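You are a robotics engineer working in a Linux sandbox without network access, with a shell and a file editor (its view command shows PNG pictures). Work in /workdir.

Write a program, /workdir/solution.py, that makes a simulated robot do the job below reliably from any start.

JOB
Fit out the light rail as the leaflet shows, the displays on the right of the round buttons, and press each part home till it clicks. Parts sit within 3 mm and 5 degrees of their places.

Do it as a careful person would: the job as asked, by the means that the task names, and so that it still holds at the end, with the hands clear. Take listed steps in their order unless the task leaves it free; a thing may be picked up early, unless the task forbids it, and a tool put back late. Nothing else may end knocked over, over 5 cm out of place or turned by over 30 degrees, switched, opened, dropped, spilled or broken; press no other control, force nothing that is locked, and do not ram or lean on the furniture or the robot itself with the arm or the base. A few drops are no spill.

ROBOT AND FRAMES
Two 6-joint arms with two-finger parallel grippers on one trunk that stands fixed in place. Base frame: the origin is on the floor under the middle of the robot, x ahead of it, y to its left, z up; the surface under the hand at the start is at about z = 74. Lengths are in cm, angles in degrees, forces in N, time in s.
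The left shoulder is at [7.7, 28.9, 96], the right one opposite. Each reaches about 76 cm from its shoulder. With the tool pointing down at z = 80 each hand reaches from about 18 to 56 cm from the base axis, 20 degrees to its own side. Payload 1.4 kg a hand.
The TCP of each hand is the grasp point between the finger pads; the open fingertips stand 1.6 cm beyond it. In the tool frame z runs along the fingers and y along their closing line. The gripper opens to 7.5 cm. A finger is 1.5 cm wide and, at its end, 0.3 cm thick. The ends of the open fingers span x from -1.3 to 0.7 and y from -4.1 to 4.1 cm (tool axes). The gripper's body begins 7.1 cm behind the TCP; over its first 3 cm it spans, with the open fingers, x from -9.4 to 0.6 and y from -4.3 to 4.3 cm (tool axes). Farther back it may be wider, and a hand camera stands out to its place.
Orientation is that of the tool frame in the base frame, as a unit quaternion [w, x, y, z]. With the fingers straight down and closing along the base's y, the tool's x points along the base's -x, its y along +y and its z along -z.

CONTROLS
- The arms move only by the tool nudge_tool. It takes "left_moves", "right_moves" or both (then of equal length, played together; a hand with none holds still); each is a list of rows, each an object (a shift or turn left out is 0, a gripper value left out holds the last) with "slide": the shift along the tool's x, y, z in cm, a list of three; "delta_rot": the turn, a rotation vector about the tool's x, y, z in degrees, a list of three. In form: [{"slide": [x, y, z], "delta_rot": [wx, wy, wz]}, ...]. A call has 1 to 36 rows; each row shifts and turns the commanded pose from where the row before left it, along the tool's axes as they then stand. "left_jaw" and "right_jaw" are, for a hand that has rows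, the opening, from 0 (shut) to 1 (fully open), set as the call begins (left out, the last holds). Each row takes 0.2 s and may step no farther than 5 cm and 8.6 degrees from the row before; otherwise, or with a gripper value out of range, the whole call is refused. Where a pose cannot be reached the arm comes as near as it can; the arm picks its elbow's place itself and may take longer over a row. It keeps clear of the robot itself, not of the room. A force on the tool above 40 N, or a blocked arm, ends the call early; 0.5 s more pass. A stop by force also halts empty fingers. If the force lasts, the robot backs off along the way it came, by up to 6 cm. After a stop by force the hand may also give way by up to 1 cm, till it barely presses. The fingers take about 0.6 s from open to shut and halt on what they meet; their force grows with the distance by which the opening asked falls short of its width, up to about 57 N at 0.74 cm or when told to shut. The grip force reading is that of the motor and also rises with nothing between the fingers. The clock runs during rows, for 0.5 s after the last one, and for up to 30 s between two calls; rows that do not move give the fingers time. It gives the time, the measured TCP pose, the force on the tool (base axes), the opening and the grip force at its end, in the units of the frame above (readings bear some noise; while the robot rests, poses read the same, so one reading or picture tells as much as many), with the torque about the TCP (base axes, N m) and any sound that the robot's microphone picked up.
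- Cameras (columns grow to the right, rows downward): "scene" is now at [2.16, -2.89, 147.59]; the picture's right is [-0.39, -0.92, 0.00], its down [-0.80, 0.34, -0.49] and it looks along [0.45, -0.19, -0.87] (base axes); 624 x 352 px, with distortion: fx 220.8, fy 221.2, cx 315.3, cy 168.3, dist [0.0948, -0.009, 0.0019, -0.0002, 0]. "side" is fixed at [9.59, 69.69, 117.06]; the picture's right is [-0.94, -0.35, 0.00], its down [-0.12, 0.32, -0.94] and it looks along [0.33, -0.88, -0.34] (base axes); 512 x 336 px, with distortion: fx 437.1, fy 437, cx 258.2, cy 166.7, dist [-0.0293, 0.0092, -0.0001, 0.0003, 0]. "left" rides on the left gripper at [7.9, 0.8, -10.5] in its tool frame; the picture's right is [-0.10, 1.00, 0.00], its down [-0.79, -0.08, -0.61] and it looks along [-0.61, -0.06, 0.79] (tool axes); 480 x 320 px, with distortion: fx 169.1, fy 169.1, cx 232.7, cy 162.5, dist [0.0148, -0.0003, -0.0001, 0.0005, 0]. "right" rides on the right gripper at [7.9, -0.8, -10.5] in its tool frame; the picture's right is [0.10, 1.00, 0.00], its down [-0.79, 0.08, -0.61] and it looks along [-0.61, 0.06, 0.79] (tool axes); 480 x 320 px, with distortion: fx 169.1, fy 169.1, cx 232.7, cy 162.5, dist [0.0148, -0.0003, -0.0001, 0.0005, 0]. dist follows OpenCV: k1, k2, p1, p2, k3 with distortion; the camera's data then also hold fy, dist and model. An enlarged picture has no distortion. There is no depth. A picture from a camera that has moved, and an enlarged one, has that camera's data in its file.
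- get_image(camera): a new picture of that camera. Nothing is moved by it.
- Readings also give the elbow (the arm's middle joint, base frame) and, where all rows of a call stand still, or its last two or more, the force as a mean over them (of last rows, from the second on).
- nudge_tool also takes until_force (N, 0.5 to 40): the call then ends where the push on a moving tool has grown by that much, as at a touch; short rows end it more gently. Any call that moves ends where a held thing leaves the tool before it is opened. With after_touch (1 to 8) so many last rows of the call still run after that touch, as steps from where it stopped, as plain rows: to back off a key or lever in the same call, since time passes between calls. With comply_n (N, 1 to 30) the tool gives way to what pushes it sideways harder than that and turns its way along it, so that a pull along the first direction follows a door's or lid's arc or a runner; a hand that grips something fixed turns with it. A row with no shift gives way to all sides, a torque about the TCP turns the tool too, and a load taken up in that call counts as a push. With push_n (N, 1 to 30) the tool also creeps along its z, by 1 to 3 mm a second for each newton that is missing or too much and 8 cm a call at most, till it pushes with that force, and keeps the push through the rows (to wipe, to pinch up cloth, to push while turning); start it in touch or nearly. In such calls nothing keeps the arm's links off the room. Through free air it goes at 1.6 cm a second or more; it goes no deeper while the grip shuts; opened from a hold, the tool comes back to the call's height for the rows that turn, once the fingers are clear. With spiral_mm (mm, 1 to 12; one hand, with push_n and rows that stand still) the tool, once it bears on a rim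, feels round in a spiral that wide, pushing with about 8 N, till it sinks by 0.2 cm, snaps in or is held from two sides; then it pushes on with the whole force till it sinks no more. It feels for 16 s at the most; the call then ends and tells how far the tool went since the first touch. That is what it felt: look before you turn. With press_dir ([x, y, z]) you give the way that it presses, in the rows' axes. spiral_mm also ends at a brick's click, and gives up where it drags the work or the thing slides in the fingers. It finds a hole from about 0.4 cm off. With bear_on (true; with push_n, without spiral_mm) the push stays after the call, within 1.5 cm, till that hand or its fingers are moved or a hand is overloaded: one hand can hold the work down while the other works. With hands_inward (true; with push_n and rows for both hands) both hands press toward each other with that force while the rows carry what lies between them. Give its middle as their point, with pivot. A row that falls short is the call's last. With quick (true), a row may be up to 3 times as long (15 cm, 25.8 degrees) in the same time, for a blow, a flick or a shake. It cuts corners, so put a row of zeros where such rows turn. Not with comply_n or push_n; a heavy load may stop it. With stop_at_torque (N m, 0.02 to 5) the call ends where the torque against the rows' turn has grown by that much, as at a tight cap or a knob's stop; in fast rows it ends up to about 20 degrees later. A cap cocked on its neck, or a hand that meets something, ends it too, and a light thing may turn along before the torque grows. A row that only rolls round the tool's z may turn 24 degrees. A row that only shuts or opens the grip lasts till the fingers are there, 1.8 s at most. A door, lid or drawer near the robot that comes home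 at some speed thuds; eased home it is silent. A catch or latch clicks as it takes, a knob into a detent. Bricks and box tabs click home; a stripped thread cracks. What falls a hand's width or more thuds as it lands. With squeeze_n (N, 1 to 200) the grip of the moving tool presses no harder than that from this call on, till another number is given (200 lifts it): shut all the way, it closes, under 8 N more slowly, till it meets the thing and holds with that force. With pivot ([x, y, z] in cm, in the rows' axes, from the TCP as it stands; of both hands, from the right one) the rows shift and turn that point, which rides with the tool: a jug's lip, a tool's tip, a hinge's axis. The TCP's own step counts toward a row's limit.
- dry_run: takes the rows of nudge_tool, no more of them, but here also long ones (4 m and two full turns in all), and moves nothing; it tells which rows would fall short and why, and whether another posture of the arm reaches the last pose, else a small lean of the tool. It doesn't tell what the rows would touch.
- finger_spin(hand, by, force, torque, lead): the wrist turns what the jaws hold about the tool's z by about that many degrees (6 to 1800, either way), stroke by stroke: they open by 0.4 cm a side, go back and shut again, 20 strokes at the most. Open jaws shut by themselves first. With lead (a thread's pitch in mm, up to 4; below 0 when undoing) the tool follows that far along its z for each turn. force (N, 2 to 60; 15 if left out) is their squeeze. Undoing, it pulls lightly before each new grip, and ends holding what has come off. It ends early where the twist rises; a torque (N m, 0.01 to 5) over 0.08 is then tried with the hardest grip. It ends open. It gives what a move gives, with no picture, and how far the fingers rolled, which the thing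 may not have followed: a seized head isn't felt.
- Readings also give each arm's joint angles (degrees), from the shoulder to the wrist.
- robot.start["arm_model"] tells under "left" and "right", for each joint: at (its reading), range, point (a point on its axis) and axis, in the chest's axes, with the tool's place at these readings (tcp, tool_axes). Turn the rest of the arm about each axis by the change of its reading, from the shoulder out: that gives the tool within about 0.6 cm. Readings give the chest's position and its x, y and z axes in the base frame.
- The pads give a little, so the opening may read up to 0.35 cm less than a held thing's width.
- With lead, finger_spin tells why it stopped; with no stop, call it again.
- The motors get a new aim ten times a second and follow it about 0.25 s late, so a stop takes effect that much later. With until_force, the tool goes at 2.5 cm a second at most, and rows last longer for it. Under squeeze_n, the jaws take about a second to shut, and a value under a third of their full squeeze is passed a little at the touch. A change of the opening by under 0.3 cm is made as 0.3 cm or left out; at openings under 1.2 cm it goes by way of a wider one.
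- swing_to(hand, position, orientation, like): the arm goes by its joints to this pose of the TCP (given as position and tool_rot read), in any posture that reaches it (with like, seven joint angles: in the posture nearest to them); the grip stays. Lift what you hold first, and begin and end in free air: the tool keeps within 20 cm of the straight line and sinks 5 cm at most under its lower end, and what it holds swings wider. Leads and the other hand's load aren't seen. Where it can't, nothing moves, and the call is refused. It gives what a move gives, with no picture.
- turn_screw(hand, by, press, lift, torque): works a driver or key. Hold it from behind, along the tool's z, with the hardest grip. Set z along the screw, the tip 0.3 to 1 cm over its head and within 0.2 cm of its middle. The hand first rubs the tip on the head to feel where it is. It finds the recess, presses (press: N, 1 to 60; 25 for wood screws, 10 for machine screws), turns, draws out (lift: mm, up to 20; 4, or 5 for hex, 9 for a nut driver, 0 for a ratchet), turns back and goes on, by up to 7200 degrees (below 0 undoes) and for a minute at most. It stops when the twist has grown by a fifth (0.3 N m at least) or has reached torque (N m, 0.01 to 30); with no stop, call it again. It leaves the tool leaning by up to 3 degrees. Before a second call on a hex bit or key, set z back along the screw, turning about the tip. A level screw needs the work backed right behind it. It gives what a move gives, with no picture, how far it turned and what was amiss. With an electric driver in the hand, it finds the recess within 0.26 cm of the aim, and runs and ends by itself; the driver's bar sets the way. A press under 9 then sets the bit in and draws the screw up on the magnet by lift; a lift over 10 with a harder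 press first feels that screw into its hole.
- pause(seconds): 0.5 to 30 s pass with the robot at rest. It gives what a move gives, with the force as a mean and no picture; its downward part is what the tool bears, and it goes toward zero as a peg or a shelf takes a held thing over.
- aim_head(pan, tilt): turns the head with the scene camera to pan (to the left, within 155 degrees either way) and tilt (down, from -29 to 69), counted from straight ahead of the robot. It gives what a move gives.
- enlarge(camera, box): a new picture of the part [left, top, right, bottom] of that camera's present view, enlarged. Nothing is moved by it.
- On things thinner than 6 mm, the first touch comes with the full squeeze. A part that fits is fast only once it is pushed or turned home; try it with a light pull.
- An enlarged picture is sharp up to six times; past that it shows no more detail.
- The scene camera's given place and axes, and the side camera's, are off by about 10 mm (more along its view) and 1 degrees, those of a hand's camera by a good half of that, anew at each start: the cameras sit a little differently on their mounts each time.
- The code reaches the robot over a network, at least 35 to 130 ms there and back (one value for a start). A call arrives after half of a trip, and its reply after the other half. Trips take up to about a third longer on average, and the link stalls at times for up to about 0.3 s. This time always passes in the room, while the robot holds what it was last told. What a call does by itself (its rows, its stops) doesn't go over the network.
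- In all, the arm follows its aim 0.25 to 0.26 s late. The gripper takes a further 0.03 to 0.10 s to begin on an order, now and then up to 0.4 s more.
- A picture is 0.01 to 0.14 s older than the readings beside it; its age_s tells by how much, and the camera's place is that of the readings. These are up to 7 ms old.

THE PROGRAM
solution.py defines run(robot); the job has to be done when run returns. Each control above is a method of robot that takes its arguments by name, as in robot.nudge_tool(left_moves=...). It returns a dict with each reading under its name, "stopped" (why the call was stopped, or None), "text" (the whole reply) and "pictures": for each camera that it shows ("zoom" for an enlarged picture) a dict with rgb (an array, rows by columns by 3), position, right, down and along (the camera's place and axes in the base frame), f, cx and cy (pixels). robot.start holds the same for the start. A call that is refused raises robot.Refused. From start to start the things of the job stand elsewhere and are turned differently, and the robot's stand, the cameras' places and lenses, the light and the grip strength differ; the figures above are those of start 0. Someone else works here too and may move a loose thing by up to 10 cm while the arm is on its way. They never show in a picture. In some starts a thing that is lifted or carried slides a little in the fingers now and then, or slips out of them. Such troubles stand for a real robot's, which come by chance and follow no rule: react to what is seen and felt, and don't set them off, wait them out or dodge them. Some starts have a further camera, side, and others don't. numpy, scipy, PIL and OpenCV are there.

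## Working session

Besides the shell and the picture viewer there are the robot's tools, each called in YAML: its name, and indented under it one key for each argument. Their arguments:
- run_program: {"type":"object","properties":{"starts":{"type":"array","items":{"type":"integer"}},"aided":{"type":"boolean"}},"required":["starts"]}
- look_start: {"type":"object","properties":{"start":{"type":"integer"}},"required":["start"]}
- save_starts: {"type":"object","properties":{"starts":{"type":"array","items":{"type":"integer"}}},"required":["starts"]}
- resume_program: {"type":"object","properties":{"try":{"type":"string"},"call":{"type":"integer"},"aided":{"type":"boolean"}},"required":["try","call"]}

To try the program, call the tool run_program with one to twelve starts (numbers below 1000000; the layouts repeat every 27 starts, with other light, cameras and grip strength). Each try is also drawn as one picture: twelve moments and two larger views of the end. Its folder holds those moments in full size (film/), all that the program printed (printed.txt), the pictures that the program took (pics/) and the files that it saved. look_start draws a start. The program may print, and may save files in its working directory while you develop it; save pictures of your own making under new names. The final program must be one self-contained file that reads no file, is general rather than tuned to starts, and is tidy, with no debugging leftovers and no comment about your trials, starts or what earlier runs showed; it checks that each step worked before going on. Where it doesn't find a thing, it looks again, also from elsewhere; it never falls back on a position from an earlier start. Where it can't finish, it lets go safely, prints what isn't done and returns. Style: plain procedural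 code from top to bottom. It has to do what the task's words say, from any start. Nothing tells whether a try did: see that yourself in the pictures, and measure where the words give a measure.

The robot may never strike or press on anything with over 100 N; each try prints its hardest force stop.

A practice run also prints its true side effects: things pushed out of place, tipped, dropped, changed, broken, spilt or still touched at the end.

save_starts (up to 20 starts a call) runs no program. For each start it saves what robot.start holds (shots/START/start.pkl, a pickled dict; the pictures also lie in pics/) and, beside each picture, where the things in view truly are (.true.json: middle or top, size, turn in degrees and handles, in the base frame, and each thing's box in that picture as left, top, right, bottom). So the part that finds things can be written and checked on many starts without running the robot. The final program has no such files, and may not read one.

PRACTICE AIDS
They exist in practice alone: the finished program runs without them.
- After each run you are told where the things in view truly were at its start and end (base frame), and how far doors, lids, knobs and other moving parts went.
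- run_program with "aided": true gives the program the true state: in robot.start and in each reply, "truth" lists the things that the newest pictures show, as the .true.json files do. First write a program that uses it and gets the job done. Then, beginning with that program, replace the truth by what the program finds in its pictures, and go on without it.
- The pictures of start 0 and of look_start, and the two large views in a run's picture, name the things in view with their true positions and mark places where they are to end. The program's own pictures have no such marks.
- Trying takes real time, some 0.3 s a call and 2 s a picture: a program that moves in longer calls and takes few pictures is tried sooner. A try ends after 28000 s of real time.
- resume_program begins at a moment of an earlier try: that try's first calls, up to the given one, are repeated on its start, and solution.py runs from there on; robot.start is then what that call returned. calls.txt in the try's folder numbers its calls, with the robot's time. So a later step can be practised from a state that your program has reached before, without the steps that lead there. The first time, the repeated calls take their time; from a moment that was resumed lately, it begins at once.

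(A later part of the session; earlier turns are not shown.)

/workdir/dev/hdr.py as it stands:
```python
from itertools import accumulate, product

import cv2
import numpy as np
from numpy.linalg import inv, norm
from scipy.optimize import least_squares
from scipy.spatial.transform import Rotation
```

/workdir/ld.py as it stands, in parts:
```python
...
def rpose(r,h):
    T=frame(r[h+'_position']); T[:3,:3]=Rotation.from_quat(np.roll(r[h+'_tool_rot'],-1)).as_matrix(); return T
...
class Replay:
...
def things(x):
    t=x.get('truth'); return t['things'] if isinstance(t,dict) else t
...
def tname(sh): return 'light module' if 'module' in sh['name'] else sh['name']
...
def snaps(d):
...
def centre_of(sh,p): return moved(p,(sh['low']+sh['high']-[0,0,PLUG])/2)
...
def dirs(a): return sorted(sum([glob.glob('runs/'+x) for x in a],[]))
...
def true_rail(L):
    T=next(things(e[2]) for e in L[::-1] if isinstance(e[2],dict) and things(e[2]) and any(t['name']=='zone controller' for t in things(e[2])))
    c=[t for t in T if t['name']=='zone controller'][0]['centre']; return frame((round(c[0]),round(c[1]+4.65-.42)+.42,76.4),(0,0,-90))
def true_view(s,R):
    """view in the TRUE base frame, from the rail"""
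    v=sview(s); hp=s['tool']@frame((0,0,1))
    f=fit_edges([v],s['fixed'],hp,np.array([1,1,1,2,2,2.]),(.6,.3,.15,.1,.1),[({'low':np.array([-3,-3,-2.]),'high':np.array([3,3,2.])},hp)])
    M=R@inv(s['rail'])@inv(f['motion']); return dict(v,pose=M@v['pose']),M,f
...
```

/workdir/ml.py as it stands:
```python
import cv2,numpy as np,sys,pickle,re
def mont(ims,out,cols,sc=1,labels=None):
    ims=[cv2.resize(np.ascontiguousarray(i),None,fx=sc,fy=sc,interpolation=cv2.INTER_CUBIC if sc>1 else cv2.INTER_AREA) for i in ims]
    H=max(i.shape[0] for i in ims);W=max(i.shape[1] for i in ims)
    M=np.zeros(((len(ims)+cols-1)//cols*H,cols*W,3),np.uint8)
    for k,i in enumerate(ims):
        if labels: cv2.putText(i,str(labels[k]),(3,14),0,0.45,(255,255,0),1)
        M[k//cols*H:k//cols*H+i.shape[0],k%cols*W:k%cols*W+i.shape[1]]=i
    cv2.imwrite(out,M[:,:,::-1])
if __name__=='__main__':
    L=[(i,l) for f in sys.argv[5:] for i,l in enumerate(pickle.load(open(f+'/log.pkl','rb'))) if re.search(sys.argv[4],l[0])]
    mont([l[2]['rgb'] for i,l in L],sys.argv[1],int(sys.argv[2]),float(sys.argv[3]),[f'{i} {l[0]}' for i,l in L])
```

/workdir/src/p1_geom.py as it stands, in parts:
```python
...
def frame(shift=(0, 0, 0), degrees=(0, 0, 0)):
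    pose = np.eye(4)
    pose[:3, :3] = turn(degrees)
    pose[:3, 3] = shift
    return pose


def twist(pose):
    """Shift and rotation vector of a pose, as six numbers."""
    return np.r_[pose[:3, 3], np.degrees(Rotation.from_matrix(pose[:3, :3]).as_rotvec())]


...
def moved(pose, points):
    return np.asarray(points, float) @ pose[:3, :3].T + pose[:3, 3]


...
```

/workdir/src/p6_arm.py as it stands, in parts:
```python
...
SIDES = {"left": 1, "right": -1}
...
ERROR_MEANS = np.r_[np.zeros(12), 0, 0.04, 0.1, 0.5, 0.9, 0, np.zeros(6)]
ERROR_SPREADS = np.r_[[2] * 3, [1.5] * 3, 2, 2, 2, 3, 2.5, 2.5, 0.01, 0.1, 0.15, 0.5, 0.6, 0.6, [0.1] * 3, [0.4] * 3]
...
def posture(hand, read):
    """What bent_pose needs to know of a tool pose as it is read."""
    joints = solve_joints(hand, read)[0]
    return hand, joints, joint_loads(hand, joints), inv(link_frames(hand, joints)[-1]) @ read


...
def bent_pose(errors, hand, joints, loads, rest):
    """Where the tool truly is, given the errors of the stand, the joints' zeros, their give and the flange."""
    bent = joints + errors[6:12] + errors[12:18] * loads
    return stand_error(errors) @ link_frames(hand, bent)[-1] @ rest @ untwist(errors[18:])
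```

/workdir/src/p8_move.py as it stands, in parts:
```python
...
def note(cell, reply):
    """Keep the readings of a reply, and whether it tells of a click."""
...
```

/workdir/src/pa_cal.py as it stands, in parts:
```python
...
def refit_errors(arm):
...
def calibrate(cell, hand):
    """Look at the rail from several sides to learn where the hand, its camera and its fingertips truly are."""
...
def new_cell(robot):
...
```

```bash
cd /workdir && cat > sl.py <<'E'
from ld import *
# true slides in the fingers, and drops
for d in dirs(sys.argv[1:]):
    L=pickle.load(open(d+'/log.pkl','rb'))[1]; last={}; n0=0
    for i,(n,k,x) in enumerate(L,1):
        if n!='nudge_tool' or isinstance(x,str): continue
        h='left' if 'left_moves' in k else 'right'; T=rpose(x,h)
        if x['stopped'] and 'left the tool' in x['stopped']: print(d[-7:],i,'DROP',last.get(h,[0])[0],x[h+'_gripper_width'],'push' if 'push_n' in k else '')
        if x[h+'_grip_force']<10 or x[h+'_gripper_width']<1 or not things(x): last.pop(h,0); continue
        t=min(things(x),key=lambda t:norm(t['centre']-T[:3,3])); c=moved(inv(T),t['centre'])
        if norm(c)>5: continue
        p=np.degrees(np.arctan2(T[2,0],-T[2,2]))
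        if h in last and 'push_n' not in k:
            _,c0,t0,p0=last[h]; e=min(abs(abs(t0+s*(p-p0))-t['tilt']) for s in (1,-1))
            if norm(c-c0)>.65 or e>4: print(d[-7:],i,t['name'][:6],c0.round(1),c.round(1),t0,t['tilt'],round(p0),round(p))
        n0+=h not in last
        last[h]=(t['name'],c,t['tilt'],p)
    print(d,n0,'grips')
E
python sl.py '009_*' '008_*'
```

```text
_start5 111 blank  [1.1 0.4 2.5] [ 0.5 -0.1  2. ] 1 1 -42 -39
_start5 170 end te [0.1 0.1 1.2] [ 1.4 -1.3  2.3] 90 0 35 -57
_start5 223 light  [ 0.7 -0.5  1.4] [-0.2  0.1  1.3] 1 2 -32 -27
_start5 259 light  [-0.4  0.8  1.8] [-0.4 -0.3  1.7] 0 1 -11 -9
_start5 286 light  [ 1.6 -1.6  2.3] [ 0.5 -0.3  1.8] 0 1 -29 -24
_start5 311 zone c [ 0.6 -0.1  1.5] [1.1 0.1 1.1] 0 1 -23 -21
_start5 357 beacon [ 0.6 -0.3  0.2] [-0.2 -0.4  0.2] 90 3 -47 47
runs/008_start5 12 grips
runs/008_start9 14 grips
_start3 108 DROP blank cover 0.0 
_start3 183 blank  [0.7 0.4 0.4] [0.6 0.  1.1] 3 2 4 3
_start3 435 end te [-0.2 -0.3  0.8] [-0.8 -0.1  0.7] 90 92 -2 -4
_start3 453 end te [-0.9 -0.1  1.5] [-0.8  0.4  0.9] 90 2 -39 48
_start3 536 light  [ 0.6 -0.   1.3] [0.3 0.5 1.7] 0 2 -27 -31
_start3 554 DROP light module 0.0 
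_start3 604 DROP light module 0.0 
_start3 647 DROP light module 0.0 
_start3 695 light  [-0.5  0.   1.4] [0.4 0.  1.4] 0 3 1 1
_start3 740 zone c [0.3 0.1 0.9] [-0.5  0.1  1.2] 0 2 -4 -4
runs/009_start3 23 grips
_start5 79 blank  [-0.5  0.1  0.3] [ 0.5 -0.6  1.2] 0 2 19 17
_start5 97 blank  [ 1.7 -0.3  0.7] [ 0.8 -0.9  0.9] 1 1 -12 -11
_start5 144 blank  [1.  0.3 1.8] [ 1.  -0.2  0.8] 1 1 -46 -45
_start5 219 blank  [ 1.7 -0.4  0.8] [ 1.8 -0.2 -0. ] 2 3 -37 -33
_start5 237 blank  [ 1.2 -0.2  1.1] [-0.1 -0.3  0.9] 0 2 -2 0
_start5 258 blank  [0.1 0.1 0.2] [ 0.3 -0.2  0.8] 7 5 5 4
_start5 274 blank  [0.1 0.1 0.1] [ 0.3 -0.2  0.8] 7 5 5 4
_start5 290 blank  [0.  0.1 0.1] [-0.  -0.2  0.8] 5 4 4 3
_start5 292 blank  [ 0.1 -0.2  1. ] [ 1.  -0.5  1. ] 4 2 2 -4
_start5 311 blank  [ 1.4 -0.2  0.9] [ 0.2 -0.3  0.6] 1 2 -2 0
_start5 326 blank  [ 0.3  0.  -0.1] [ 0.5 -0.3  0.6] 7 5 5 4
_start5 372 end te [-1.  -0.7  2.7] [-0.2 -0.1  2.1] 90 2 -45 44
_start5 419 end te [-1.  -0.1  1.7] [-0.2 -0.2  1.5] 90 1 -44 43
_start5 491 light  [ 0.5 -0.4  1.4] [-0.2  0.2  1.3] 0 2 -32 -28
_start5 510 light  [ 0.1 -0.9  1.6] [ 0.6 -0.1  1.6] 0 0 -2 -1
_start5 540 light  [-0.1  0.8  2. ] [-0.1 -0.2  1.8] 1 2 -11 -10
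_start5 565 light  [ 1.6 -1.5  2.3] [ 0.6 -0.3  1.8] 1 1 -28 -24
_start5 595 zone c [0.4 0.3 1.6] [ 0.2 -1.1  1.2] 0 2 10 8
_start5 615 zone c [-0.7  0.   1. ] [ 0.1 -0.3  0.8] 1 1 2 -2
_start5 641 beacon [ 0.1 -0.3  0.5] [-0.7 -0.4  0.5] 90 1 -48 47
runs/009_start5 18 grips
_start6 51 blank  [ 0.6 -0.3  0.7] [0.4 0.4 0.8] 1 2 -3 0
_start6 114 blank  [-0.1 -0.5  0.8] [ 0.1 -0.2  1.4] 4 4 -10 -10
_start6 197 end te [0.5 0.8 1.2] [ 1.8 -0.5  1. ] 91 89 -11 -12
_start6 218 end te [-0.9  0.4  1.6] [-0.9 -0.3  1.6] 90 2 -43 46
_start6 244 end te [0.3 0.9 1.6] [ 0.6 -0.4  0.8] 90 88 -31 -32
_start6 264 end te [-0.8  0.4  1.5] [-0.7 -0.3  1. ] 90 3 -43 42
_start6 407 light  [1.6 0.6 2.1] [ 2.3 -0.6  0.7] 1 2 -50 -50
_start6 428 light  [-0.5 -0.5  1.1] [-0.1  0.   1.2] 0 2 -2 2
_start6 458 zone c [1.4 0.2 1.4] [ 0.9 -0.4  0.8] 0 2 -37 -36
_start6 478 zone c [-0.9  0.   1.7] [ 1.2 -0.2  1.2] 0 2 -14 -18
_start6 527 beacon [ 0.9 -0.4  0.4] [-0.8 -0.2  0.7] 90 7 -47 45
_start6 528 beacon [-0.8 -0.2  0.7] [-0.7 -0.3  0.8] 7 1 45 46
_start6 542 beacon [-0.3 -0.6 -0. ] [-0.2 -0.5  0. ] 9 0 59 60
_start6 543 DROP beacon 4.14 
runs/009_start6 17 grips
_start9 161 blank  [-0.1  0.3  0.5] [-0.5 -0.1 -0.1] 0 0 2 3
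_start9 196 blank  [ 0.  -0.1 -0.1] [0.  0.2 0.5] 8 7 9 8
_start9 283 blank  [0.1 0.3 0.7] [-0.2 -0.6 -0.3] 4 14 6 13
_start9 284 blank  [-0.2 -0.6 -0.3] [0.1 0.2 0.7] 14 18 13 20
_start9 361 blank  [-0.1 -0.2 -0.2] [-0.1  0.1  0.5] 15 14 17 15
_start9 543 blank  [-0.4 -0.1 -0.1] [-0.3  0.1  0.5] 5 5 7 6
_start9 562 blank  [-0.4  0.  -0.1] [-0.4  0.3  0.5] 4 4 6 6
_start9 663 blank  [-0.3 -0.1  0.4] [-0.8 -0.1 -0.1] 0 0 3 4
_start9 789 blank  [-0.4  0.  -0. ] [-0.3  0.3  0.6] 3 3 5 5
_start9 882 blank  [-0.4 -0.2 -0.2] [-0.4  0.   0.4] 6 6 6 5
_start9 948 end te [-0.1  0.1  1.4] [-0.5  0.2  0.8] 89 1 -43 44
_start9 992 end te [-0.3  0.1  1.5] [-0.7 -0.4  1.3] 90 2 -44 45
_start9 1244 beacon [-0.1 -0.4  0.4] [-0.1  0.1  0.2] 90 15 -46 44
_start9 1245 beacon [-0.1  0.1  0.2] [-0.1  0.1  0.1] 15 2 44 46
runs/009_start9 27 grips
```

```bash
cd /workdir && cat > ze.py <<'E'
from ld import *
# error of the calibrated tool height at each grasp, from the true held offset seen later at the rail
for d in dirs(sys.argv[1:]):
    S,L=snaps(d); R=true_rail(L); out=[]
    for k,s in enumerate(S):
        if s['by']!='take' or S[k-1]['by']!='take': continue
        nx=S[k+1]
        if nx['by']!='sight_seat': continue
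        h=s['hand']; j=max(j for j in range(S[k-1]['i'],s['i']) if L[j][1].get(h+'_jaw')==0)
        err=[l for l in open(d+'/out.txt') if '] True [' in l or '] False [' in l][h=='right']; err=np.array(err.split('[')[2].split(']')[0].split(),float)
        shut=bent_pose(err,*posture(h,rpose(L[j][2],h))); sh=s['shape']
        hs=[]
        for q in S[k+1:k+5]:
            if q['by']!='sight_seat': break
            v,M,f=true_view(q,R); tool=M@q['tool']; T=[t for t in q['truth'] if t['name']==tname(sh)]
            if T and f['share']>.85:
                t=min(T,key=lambda t:norm(t['centre']-tool[:3,3])); hs.append(moved(inv(tool),t['centre']))
        if not hs: continue
        hs=np.median(hs,0); c=moved(shut,hs); t=min(things(L[j][2]),key=lambda t:norm(t['centre']-c))
        e=centre_of(sh,s['part'])-c
        print(d[-7:],s['i'],h[0],sh['name'][:6],c[:2].round(),'plane err %.2f'%(t['centre'][2]-c[2]),' seen err',e.round(2))
E
OMP_NUM_THREADS=1 python ze.py '009_*'
```

```text
_start3 69 r blank  [ 52. -10.] plane err -0.56  seen err [ 0.07 -0.31 -0.81]
_start3 168 r blank  [ 34. -24.] plane err -0.02  seen err [ 0.16 -0.13 -0.45]
_start3 208 r blank  [ 36. -24.] plane err -0.09  seen err [-0.24 -0.28 -0.39]
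_start3 402 r end te [31. 22.] plane err -0.63  seen err [ 0.35  0.07 -0.22]
_start3 452 l end te [30. -0.] plane err 0.59  seen err [-0.35 -0.01  0.04]
_start3 509 r blue m [30. -0.] plane err -0.12  seen err [0.16 0.06 0.06]
_start3 578 r red mo [30.  1.] plane err -0.43  seen err [-0.04 -0.13 -0.18]
_start3 669 r yellow [ 29. -14.] plane err -0.46  seen err [-0.23 -0.03 -0.36]
_start3 713 r green  [30.  1.] plane err -0.33  seen err [ 0.12 -0.07 -0.06]
_start3 739 l zone c [34. 12.] plane err 0.54  seen err [-0.08 -0.07  0.08]
_start3 770 l beacon [54. 17.] plane err -0.27  seen err [-0.06 -0.33 -0.39]
_start5 96 r blank  [30. -0.] plane err 0.26  seen err [ 0.03  0.3  -1.07]
_start5 163 r blank  [30.  0.] plane err 0.34  seen err [-0.11 -0.09 -0.53]
_start5 236 r blank  [30. -0.] plane err 0.31  seen err [ 0.08  0.18 -0.41]
_start5 310 r blank  [30. -1.] plane err 0.27  seen err [-0.28  0.28 -0.66]
_start5 418 l end te [41.  0.] plane err 0.14  seen err [ 0.17 -0.26 -0.16]
_start5 446 r blue m [ 54. -36.] plane err -0.52  seen err [ 0.14 -0.22 -0.43]
_start5 509 r red mo [41.  0.] plane err -0.07  seen err [-0.14  0.2  -0.05]
_start5 539 r yellow [ 53. -50.] plane err -0.50  seen err [ 0.22 -0.14  0.08]
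_start5 614 l zone c [30. -0.] plane err 0.62  seen err [-0.18  0.1   0.09]
_start5 640 l beacon [48. 25.] plane err -0.17  seen err [ 0.45 -0.26 -0.34]
_start6 50 r blank  [ 34. -56.] plane err 0.22  seen err [ 0.23  0.12 -0.64]
_start6 93 r blank  [ 56. -36.] plane err -0.34  seen err [0.03 0.07 0.03]
_start6 156 r blank  [ 56. -26.] plane err -0.61  seen err [ 0.03  0.4  -0.96]
_start6 217 r end te [39.  6.] plane err -0.14  seen err [ 0.1  -0.09 -0.17]
_start6 263 r end te [39.  7.] plane err -0.11  seen err [-0.09 -0.08 -0.21]
_start6 314 r blue m [38.  6.] plane err -0.37  seen err [-0.17  0.09 -0.16]
_start6 340 r red mo [30. 11.] plane err -0.29  seen err [-0.07 -0.19 -0.07]
_start6 371 r yellow [ 36. -16.] plane err -0.25  seen err [-0.02  0.14 -0.29]
_start6 427 r green  [30. -9.] plane err -0.41  seen err [-0.09  0.15 -0.71]
_start6 477 l zone c [30. 10.] plane err 0.75  seen err [-0.09  0.11  0.25]
_start6 526 l beacon [30. -1.] plane err 0.44  seen err [-0.1  -0.09  0.1 ]
_start9 64 r blank  [ 49. -49.] plane err -0.40  seen err [ 0.09 -0.28 -1.09]
_start9 102 r blank  [ 31. -18.] plane err 0.20  seen err [ 0.06  0.18 -0.93]
_start9 181 r blank  [ 31. -18.] plane err 0.26  seen err [-0.06  0.23 -0.81]
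_start9 241 r blank  [ 30. -19.] plane err 0.23  seen err [-0.06  0.22 -1.02]
_start9 304 r blank  [ 33. -39.] plane err 0.12  seen err [ 0.07 -0.04 -0.85]
_start9 382 r blank  [ 33. -38.] plane err 0.11  seen err [ 0.03 -0.02 -0.9 ]
_start9 454 r blank  [ 33. -38.] plane err 0.13  seen err [ 0.06 -0.08 -0.94]
_start9 522 r blank  [ 33. -38.] plane err 0.07  seen err [ 0.14  0.02 -0.94]
_start9 602 r blank  [ 33. -38.] plane err 0.05  seen err [ 0.06 -0.08 -1.01]
_start9 678 r blank  [ 33. -38.] plane err 0.09  seen err [ 0.12 -0.02 -0.95]
_start9 752 r blank  [ 33. -37.] plane err 0.12  seen err [ 0.03 -0.13 -0.9 ]
_start9 828 r blank  [ 34. -37.] plane err 0.19  seen err [ 0.02 -0.1  -0.92]
_start9 903 r blank  [ 34. -37.] plane err 0.01  seen err [-0.04 -0.05 -0.99]
_start9 991 l end te [40.  2.] plane err 0.32  seen err [-0.07  0.09 -0.06]
_start9 1040 l blue m [30. 10.] plane err 0.68  seen err [-0.02 -0.06  0.07]
_start9 1084 r red mo [40.  2.] plane err 0.09  seen err [0.16 0.07 0.23]
_start9 1156 r green  [30.  0.] plane err 0.11  seen err [ 0.32 -0.15 -0.04]
_start9 1201 l zone c [40.  2.] plane err 0.22  seen err [0.01 0.09 0.17]
_start9 1243 l beacon [30. -1.] plane err 0.38  seen err [-0.1  -0.27 -0.16]
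```

```bash
cd /workdir && grep -h "\] True \[" runs/009_*/out.txt | cut -c6-170; grep -h " cal " runs/009_start5/out.txt | cut -c1-90
```

```text
True [-0.36 -1.17 -0.62  0.52 -1.18  0.61  0.09 -0.41 -1.13 -1.54  0.52 -4.11 -0.   -0.    0.09  0.73  1.16 -0.    0.01 -0.04 -0.04 -0.23  0.26  0.16]
True [ 0.95 -0.56  0.48  0.23 -1.5   0.18 -0.57 -0.76  0.53 -1.25 -0.05  2.06  0.    0.01  0.1   0.52  1.29  0.01  0.08  0.02 -0.06  0.19  0.08 -0.08]
True [ 0.06  0.89 -0.75  0.38 -0.79  0.27  1.12 -0.23 -0.41  1.05  1.24  3.63 -0.   -0.06  0.09  0.39  1.45 -0.01  0.03 -0.03 -0.08  0.26  0.1  -0.06]
True [ 2.29  1.25 -0.34 -0.28 -1.32  0.44  0.42 -0.89 -0.15  2.73  0.64  3.05  0.    0.04  0.11  0.61  1.18  0.   -0.01  0.04 -0.02 -0.48  0.22 -0.13]
True [-0.26  0.19 -0.6   0.03 -1.25  0.27  0.46 -0.17 -1.37  2.87  0.63  1.02  0.    0.05  0.06  0.63  0.87 -0.01  0.11 -0.06 -0.01 -0.17  0.19  0.05]
True [-0.91  0.88  0.3   0.28 -1.55 -0.7  -0.17 -0.95  0.8  -2.31 -1.08  0.72 -0.    0.01  0.09  0.49  1.1   0.01  0.07 -0.02 -0.04  0.4  -0.09  0.  ]
True [-0.71  0.27 -0.39  0.75 -1.44  0.31  0.36 -0.49  0.32 -1.75 -0.82  1.37 -0.   -0.04  0.13  0.46  1.34 -0.01  0.04 -0.06 -0.07  0.13 -0.05  0.04]
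True [-0.63 -0.14  0.3  -0.35 -0.95 -0.41 -0.51 -0.5   0.42 -1.8   0.87 -1.39 -0.    0.02  0.11  0.34  1.34  0.03  0.05  0.06 -0.06 -0.33 -0.42 -0.04]
[13] cal left 0.96 [ 1.8   0.48 -1.11 -1.73 -0.05 -4.83]
[16] cal left 1.00 [-1.09 -1.35  0.11 -0.18  0.42 -0.04]
[19] cal left 0.95 [1.39 1.41 0.55 0.19 0.4  0.36]
[22] cal left 0.95 [ 0.61  0.32  0.45 -1.04 -0.15  0.11]
[25] cal left 1.00 [ 1.11 -0.13  0.08  2.15 -0.99  0.14]
[28] cal left 0.96 [-0.05  0.13  0.07 -0.05  0.06 -0.22]
[32] cal right 0.98 [ 1.36 -2.34  0.88  0.27  0.45 -4.01]
[35] cal right 1.00 [ 1.04  0.54  0.03  0.31 -0.    0.01]
[38] cal right 0.92 [ 0.65  1.04 -0.51  1.58  0.42 -0.48]
[41] cal right 0.97 [ 0.59 -0.69  0.5   1.37 -0.42 -1.56]
[44] cal right 0.96 [-0.54 -0.61  0.02 -0.33 -1.62 -0.61]
[47] cal right 0.95 [-0.72 -0.19  0.03 -1.81 -1.68 -0.07]
```

```bash
cd /workdir && cat > ze2.py <<'E'
from ld import *
# gather calibration sightings and true grasp heights
trace=lambda *a:0
D=[]
for d in dirs(sys.argv[1:]):
    S,L=snaps(d); R=true_rail(L); r=Replay(d); cell=new_cell(r); cell['rail']=S[0]['rail']
    I={h:[i for i,e in enumerate(L) if e[0]=='get_image' and e[1]['camera']==h] for h in SIDES}
    def travel(cell,h,*a): r.i=I[h].pop(0); note(cell,L[r.i-1][2])
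    make_way=lambda *a:0
    G={h:[] for h in SIDES}
    for h in SIDES: calibrate(cell,h)
    for k,s in enumerate(S[:-1]):
        if s['by']!='take' or S[k-1]['by']!='take' or S[k+1]['by']!='sight_seat': continue
        h=s['hand']; j=max(j for j in range(S[k-1]['i'],s['i']) if L[j][1].get(h+'_jaw')==0); sh=s['shape']; hs=[]
        for q in S[k+1:k+5]:
            if q['by']!='sight_seat': break
            v,M,f=true_view(q,R); tool=M@q['tool']; T=[t for t in q['truth'] if t['name']==tname(sh)]
            if T and f['share']>.85: hs.append(moved(inv(tool),min(T,key=lambda t:norm(t['centre']-tool[:3,3]))['centre']))
        if not hs: continue
        hs=np.median(hs,0); rd=rpose(L[j][2],h); c=moved(rd,hs); t=min(things(L[j][2]),key=lambda t:norm(t['centre']-c))
        if all(norm(g[2]-moved(cell['rail']@inv(R),t['centre']))>1.5 or norm(g[0][1]-posture(h,rd)[1])>10 for g in G[h]): G[h].append((posture(h,rd),hs,moved(cell['rail']@inv(R),t['centre'])))
    for h in SIDES: D.append((d,h,{k:v for k,v in cell[h].items()},G[h]))
pickle.dump(D,open('v/cal.pkl','wb'))
E
OMP_NUM_THREADS=1 python ze2.py '009_*' && cat > ze3.py <<'E'
from ld import *
D=pickle.load(open('v/cal.pkl','rb')); S0=ERROR_SPREADS.copy(); M0=ERROR_MEANS.copy()
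def test(name,sp={},me={},roll=0,extra=0):
    ERROR_SPREADS[:]=S0; ERROR_MEANS[:]=M0
    for k,v in sp.items(): ERROR_SPREADS[k]=v
    for k,v in me.items(): ERROR_MEANS[k]=v
    E=[];P=[]
    for d,h,arm,G in D:
        a=dict(arm,errors=ERROR_MEANS.copy()); a['sightings']=[(st,frame(degrees=(roll,0,0))@c,p,np.linalg.cholesky(inv(inv(w.T@w)+np.diag([0,0,0,extra**2,0,0]))).T) for st,c,p,w in arm['sightings']]
        refit_errors(a); refit_errors(a); P.append(a['errors'])
        E+=[t-moved(bent_pose(a['errors'],*st),hs) for st,hs,t in G]
    E=np.array(E); print(name,'mean',E.mean(0),'rms',np.sqrt((E**2).mean(0)),'max',abs(E).max(0)); return np.array(P)
if __name__=='__main__':
    test('base'); test('level',{3:.2,4:.2}); P=test('level+loose',{3:.2,4:.2},extra=3); print(P.mean(0),P.std(0))
    for r in (-1.5,1.5): test(f'roll{r}',roll=r); test(f'roll{r} level',{3:.2,4:.2},roll=r,extra=.5)
E
OMP_NUM_THREADS=1 python ze3.py
```

```text
Traceback (most recent call last):
  File "/workdir/ze2.py", line 11, in <module>
    for h in SIDES: calibrate(cell,h)
                    ~~~~~~~~~^^^^^^^^
  File "src/pa_cal.py", line 57, in calibrate
    make_way(cell, hand)
    ~~~~~~~~^^^^^^^^^^^^
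  File "src/p8_move.py", line 123, in make_way
    park(cell, other)
    ~~~~^^^^^^^^^^^^^
  File "src/p8_move.py", line 114, in park
    travel(cell, hand, as_true(cell, hand, goal))
    ~~~~~~^^^^^^^^^^^^^^^^^^^^^^^^^^^^^^^^^^^^^^^
  File "src/p8_move.py", line 100, in travel
    ran = nudge(cell, hand, [step for leg in legs for step in straight(leg, ROW_CM)] + [STILL])
  File "src/p8_move.py", line 51, in nudge
    reply = cell["robot"].nudge_tool(**{hand + "_moves": rows[first:first + MOST_ROWS]}, **options)
  File "/workdir/ld.py", line 22, in f
    e=s.L[s.i]; assert e[0]==n,(s.i,e[0],n); s.i+=1; return e[2]
                       ^^^^^^^
AssertionError: (0, 'swing_to', 'nudge_tool')
python3.13: can't open file '/workdir/ze3.py': [Errno 2] No such file or directory
```

```bash
cd /workdir && sed -i '1s/.*/exec(open("ld.py").read())/' ze2.py && OMP_NUM_THREADS=1 python ze2.py '009_*'; cat > ze3.py <<'E'
exec(open("ld.py").read())
D=pickle.load(open('v/cal.pkl','rb')); S0=ERROR_SPREADS.copy(); M0=ERROR_MEANS.copy()
def test(name,sp={},me={},roll=0,extra=0):
    ERROR_SPREADS[:]=S0; ERROR_MEANS[:]=M0
    for k,v in sp.items(): ERROR_SPREADS[k]=v
    for k,v in me.items(): ERROR_MEANS[k]=v
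    E=[];P=[]
    for d,h,arm,G in D:
        a=dict(arm,errors=ERROR_MEANS.copy()); a['sightings']=[(st,frame(degrees=(roll,0,0))@c,p,np.linalg.cholesky(inv(inv(w.T@w)+np.diag([0,0,0,extra**2,0,0]))).T) for st,c,p,w in arm['sightings']]
        refit_errors(a); refit_errors(a); P.append(a['errors'])
        E+=[t-moved(bent_pose(a['errors'],*st),hs) for st,hs,t in G]
    E=np.array(E); print(name,'mean',E.mean(0),'rms',np.sqrt((E**2).mean(0)),'max',abs(E).max(0)); return np.array(P)
if __name__=='__main__':
    test('base'); test('level',{3:.2,4:.2}); P=test('level+loose',{3:.2,4:.2},extra=3); print(P.mean(0),P.std(0))
    for r in (-1.5,1.5): test(f'roll{r}',roll=r); test(f'roll{r} level',{3:.2,4:.2},roll=r,extra=.5)
E
OMP_NUM_THREADS=1 python ze3.py
```

```text
base mean [-0.143 -0.101 -0.035] rms [0.324 0.269 0.396] max [0.758 0.593 0.734]
level mean [-0.13  -0.142 -0.199] rms [0.453 0.424 0.463] max [0.943 0.798 1.204]
level+loose mean [-0.119 -0.063 -0.222] rms [0.302 0.24  0.374] max [0.728 0.535 0.818]
[ 0.082  0.14  -0.011  0.037 -0.031  0.146  0.146 -0.529 -0.171 -0.3    0.344  0.761  0.     0.019  0.108  0.559  1.238  0.005  0.04   0.008 -0.048  0.067  0.043 -0.029] [1.005 0.787 0.367 0.075 0.01  0.417 0.551 0.474 0.756 2.016 0.716 2.277 0.    0.022 0.024 0.162 0.166 0.006 0.04  0.047 0.016 0.241 0.172 0.077]
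roll-1.5 mean [-0.121 -0.083 -0.236] rms [0.289 0.247 0.386] max [0.687 0.581 0.83 ]
roll-1.5 level mean [-0.119 -0.062 -0.233] rms [0.282 0.239 0.375] max [0.685 0.551 0.832]
roll1.5 mean [-0.168 -0.118  0.165] rms [0.363 0.3   0.586] max [0.835 0.606 1.163]
roll1.5 level mean [-0.148 -0.192 -0.177] rms [0.603 0.607 0.582] max [1.179 1.152 1.554]
```

```bash
cd /workdir && cat > a_.py <<'E'
__name__='x'; exec(open("ze3.py").read())
P=test('l',{3:.2,4:.2},roll=-1.5,extra=.7)
for (d,h,arm,G),e in zip(D,P):
    print(d[-6:],h,'cal resid z',np.array([twist(c@inv(bent_pose(e,*st)@arm['mount'])@p)[[2,3]] for st,c,p,w in arm['sightings']]).T.round(2).tolist())
    for st,hs,t in G: print('   ',t[:2].round(),(t-moved(bent_pose(e,*st),hs)).round(2),st[1].round())
E
OMP_NUM_THREADS=1 python a_.py
```

```text
l mean [-0.118 -0.058 -0.232] rms [0.28  0.234 0.374] max [0.686 0.54  0.835]
start3 left cal resid z [[-0.04, -0.03, 0.01, 0.03], [0.99, 1.74, 2.87, 1.61]]
    [30.  0.] [-0.14  0.4   0.2 ] [-40.  27. 137. -14. -27. -30.]
    [34. 12.] [-0.03 -0.02  0.3 ] [-25.  31. 118.  34.   4.  91.]
    [55. 17.] [ 0.17 -0.16  0.16] [ -4.  52.  88.  20. -42. -52.]
start3 right cal resid z [[-0.01, -0.01, 0.03, 0.01, -0.03, 0.08], [1.81, 1.93, 1.26, 1.23, 1.64, 1.2]]
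    [ 51. -10.] [-0.39  0.11 -0.26] [ 19.  65.  56.  61.   0. -88.]
    [ 34. -24.] [-0.02 -0.25 -0.28] [ 12.  32. 119.  32.   0. -14.]
    [ 36. -24.] [-0.08 -0.16 -0.3 ] [ 12.  34. 115.  34.   0. -12.]
    [31. 21.] [-0.49 -0.47 -0.77] [66. 53. 88. -5. -3. -6.]
    [30. -0.] [-0.24 -0.03 -0.41] [ 47.  40. 102.  40.   1. -88.]
    [30.  0.] [-0.47 -0.16 -0.67] [59. 44. 94. 44.  1. 67.]
    [ 28. -14.] [-0.36 -0.19 -0.83] [ 37.  33. 116.  38.   1.  -8.]
    [30.  0.] [-0.31 -0.21 -0.58] [ 53.  49.  84.  48.   1. -10.]
start5 left cal resid z [[0.01, -0.05, -0.0, 0.01, 0.03, -0.04], [1.6, 0.85, 1.89, 3.23, -0.06, 1.36]]
    [41. -0.] [-0.16 -0.38  0.02] [-55.  59.  73.  53.  44.  93.]
    [30. -0.] [-0.03 -0.1   0.25] [-47.  42.  99.  39.  -2.  81.]
    [48. 25.] [ 0.25 -0.16 -0.08] [  4.  51.  89.  45. -47. -99.]
start5 right cal resid z [[-0.06, 0.06, 0.07, -0.03, -0.01, 0.0], [1.92, 1.8, 0.76, 1.13, 1.63, 2.15]]
    [30. -0.] [ 0.11 -0.3  -0.28] [ 55.  36. 109.  26.   9.  50.]
    [30. -0.] [-0.07 -0.22 -0.21] [ 59.  39. 103.  34.   1.  57.]
    [ 54. -36.] [ 0.16  0.03 -0.35] [ -8.  45.  91.  22.  -7. -18.]
    [40.  0.] [-0.29 -0.04 -0.35] [ 39.  57.  68.  52.  -0. -24.]
    [ 53. -50.] [ 0.06 -0.24 -0.29] [-25.  63.  55.  52.   7.  45.]
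start6 left cal resid z [[-0.0, -0.03, 0.01], [1.15, 1.94, 1.59]]
    [30. 11.] [0.27 0.54 0.31] [-40.  27. 122.  32.  14.  99.]
    [30. -1.] [ 0.13  0.54 -0.01] [-39.  39. 111.  20. -46. -78.]
start6 right cal resid z [[-0.0, -0.0, -0.02, 0.0, -0.01, 0.12], [1.79, 2.57, 1.27, 1.27, 1.51, 0.68]]
    [ 34. -56.] [ 0.14 -0.38 -0.24] [-38.  46.  92.  42.   4.  55.]
    [ 56. -36.] [-0.15 -0.04 -0.09] [-7. 67. 50. 52.  3.  6.]
    [ 56. -26.] [-0.27 -0.06 -0.32] [ 4. 68. 49. 54.  9. 28.]
    [39.  6.] [-0.42 -0.32 -0.31] [ 42.  41. 115. -16.  15.  12.]
    [37.  6.] [-0.66  0.09 -0.47] [ 46.  59.  63.  51.  -2. -26.]
    [29. 11.] [-0.69 -0.32 -0.59] [ 65.  55.  75.  53.  -3. 101.]
    [ 36. -16.] [-0.19  0.01 -0.53] [ 30.  36. 110.  38.   2.  74.]
    [ 30. -10.] [-0.48 -0.03 -0.82] [ 45.  30. 121.  33.   2.  96.]
start9 left cal resid z [[-0.03, -0.03, -0.05, -0.03, 0.11, -0.01], [1.83, 1.26, 2.64, 3.0, 0.69, 1.6]]
    [40.  2.] [-0.3   0.04  0.02] [-50.  43. 104.  16.  41.  61.]
    [30. 10.] [-0.05  0.14  0.1 ] [-37.  29. 121.  34.  10.  95.]
    [40.  2.] [-0.18  0.17 -0.  ] [-37.  56.  71.  51.   2.  35.]
    [30. -1.] [ 0.14  0.13 -0.19] [-39.  41. 108.  24. -46. -79.]
start9 right cal resid z [[-0.04, 0.01, 0.05, 0.0, -0.05, 0.01], [1.98, 2.82, -1.1, 1.21, 1.94, 1.83]]
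    [ 49. -49.] [ 0.08  0.08 -0.17] [-23.  55.  75.  38.  -6. -20.]
    [ 31. -18.] [ 0.16  0.04 -0.22] [ 32.  31. 122.  29.  -1.  39.]
    [ 33. -39.] [ 0.27 -0.27 -0.14] [-18.  35. 115.  32.  -1.  -5.]
    [40.  2.] [-0.07  0.01 -0.09] [ 42.  64.  56.  58.  -2. -19.]
    [30.  0.] [ 0.08 -0.05 -0.32] [50. 49. 85. 48. -0. -8.]
```

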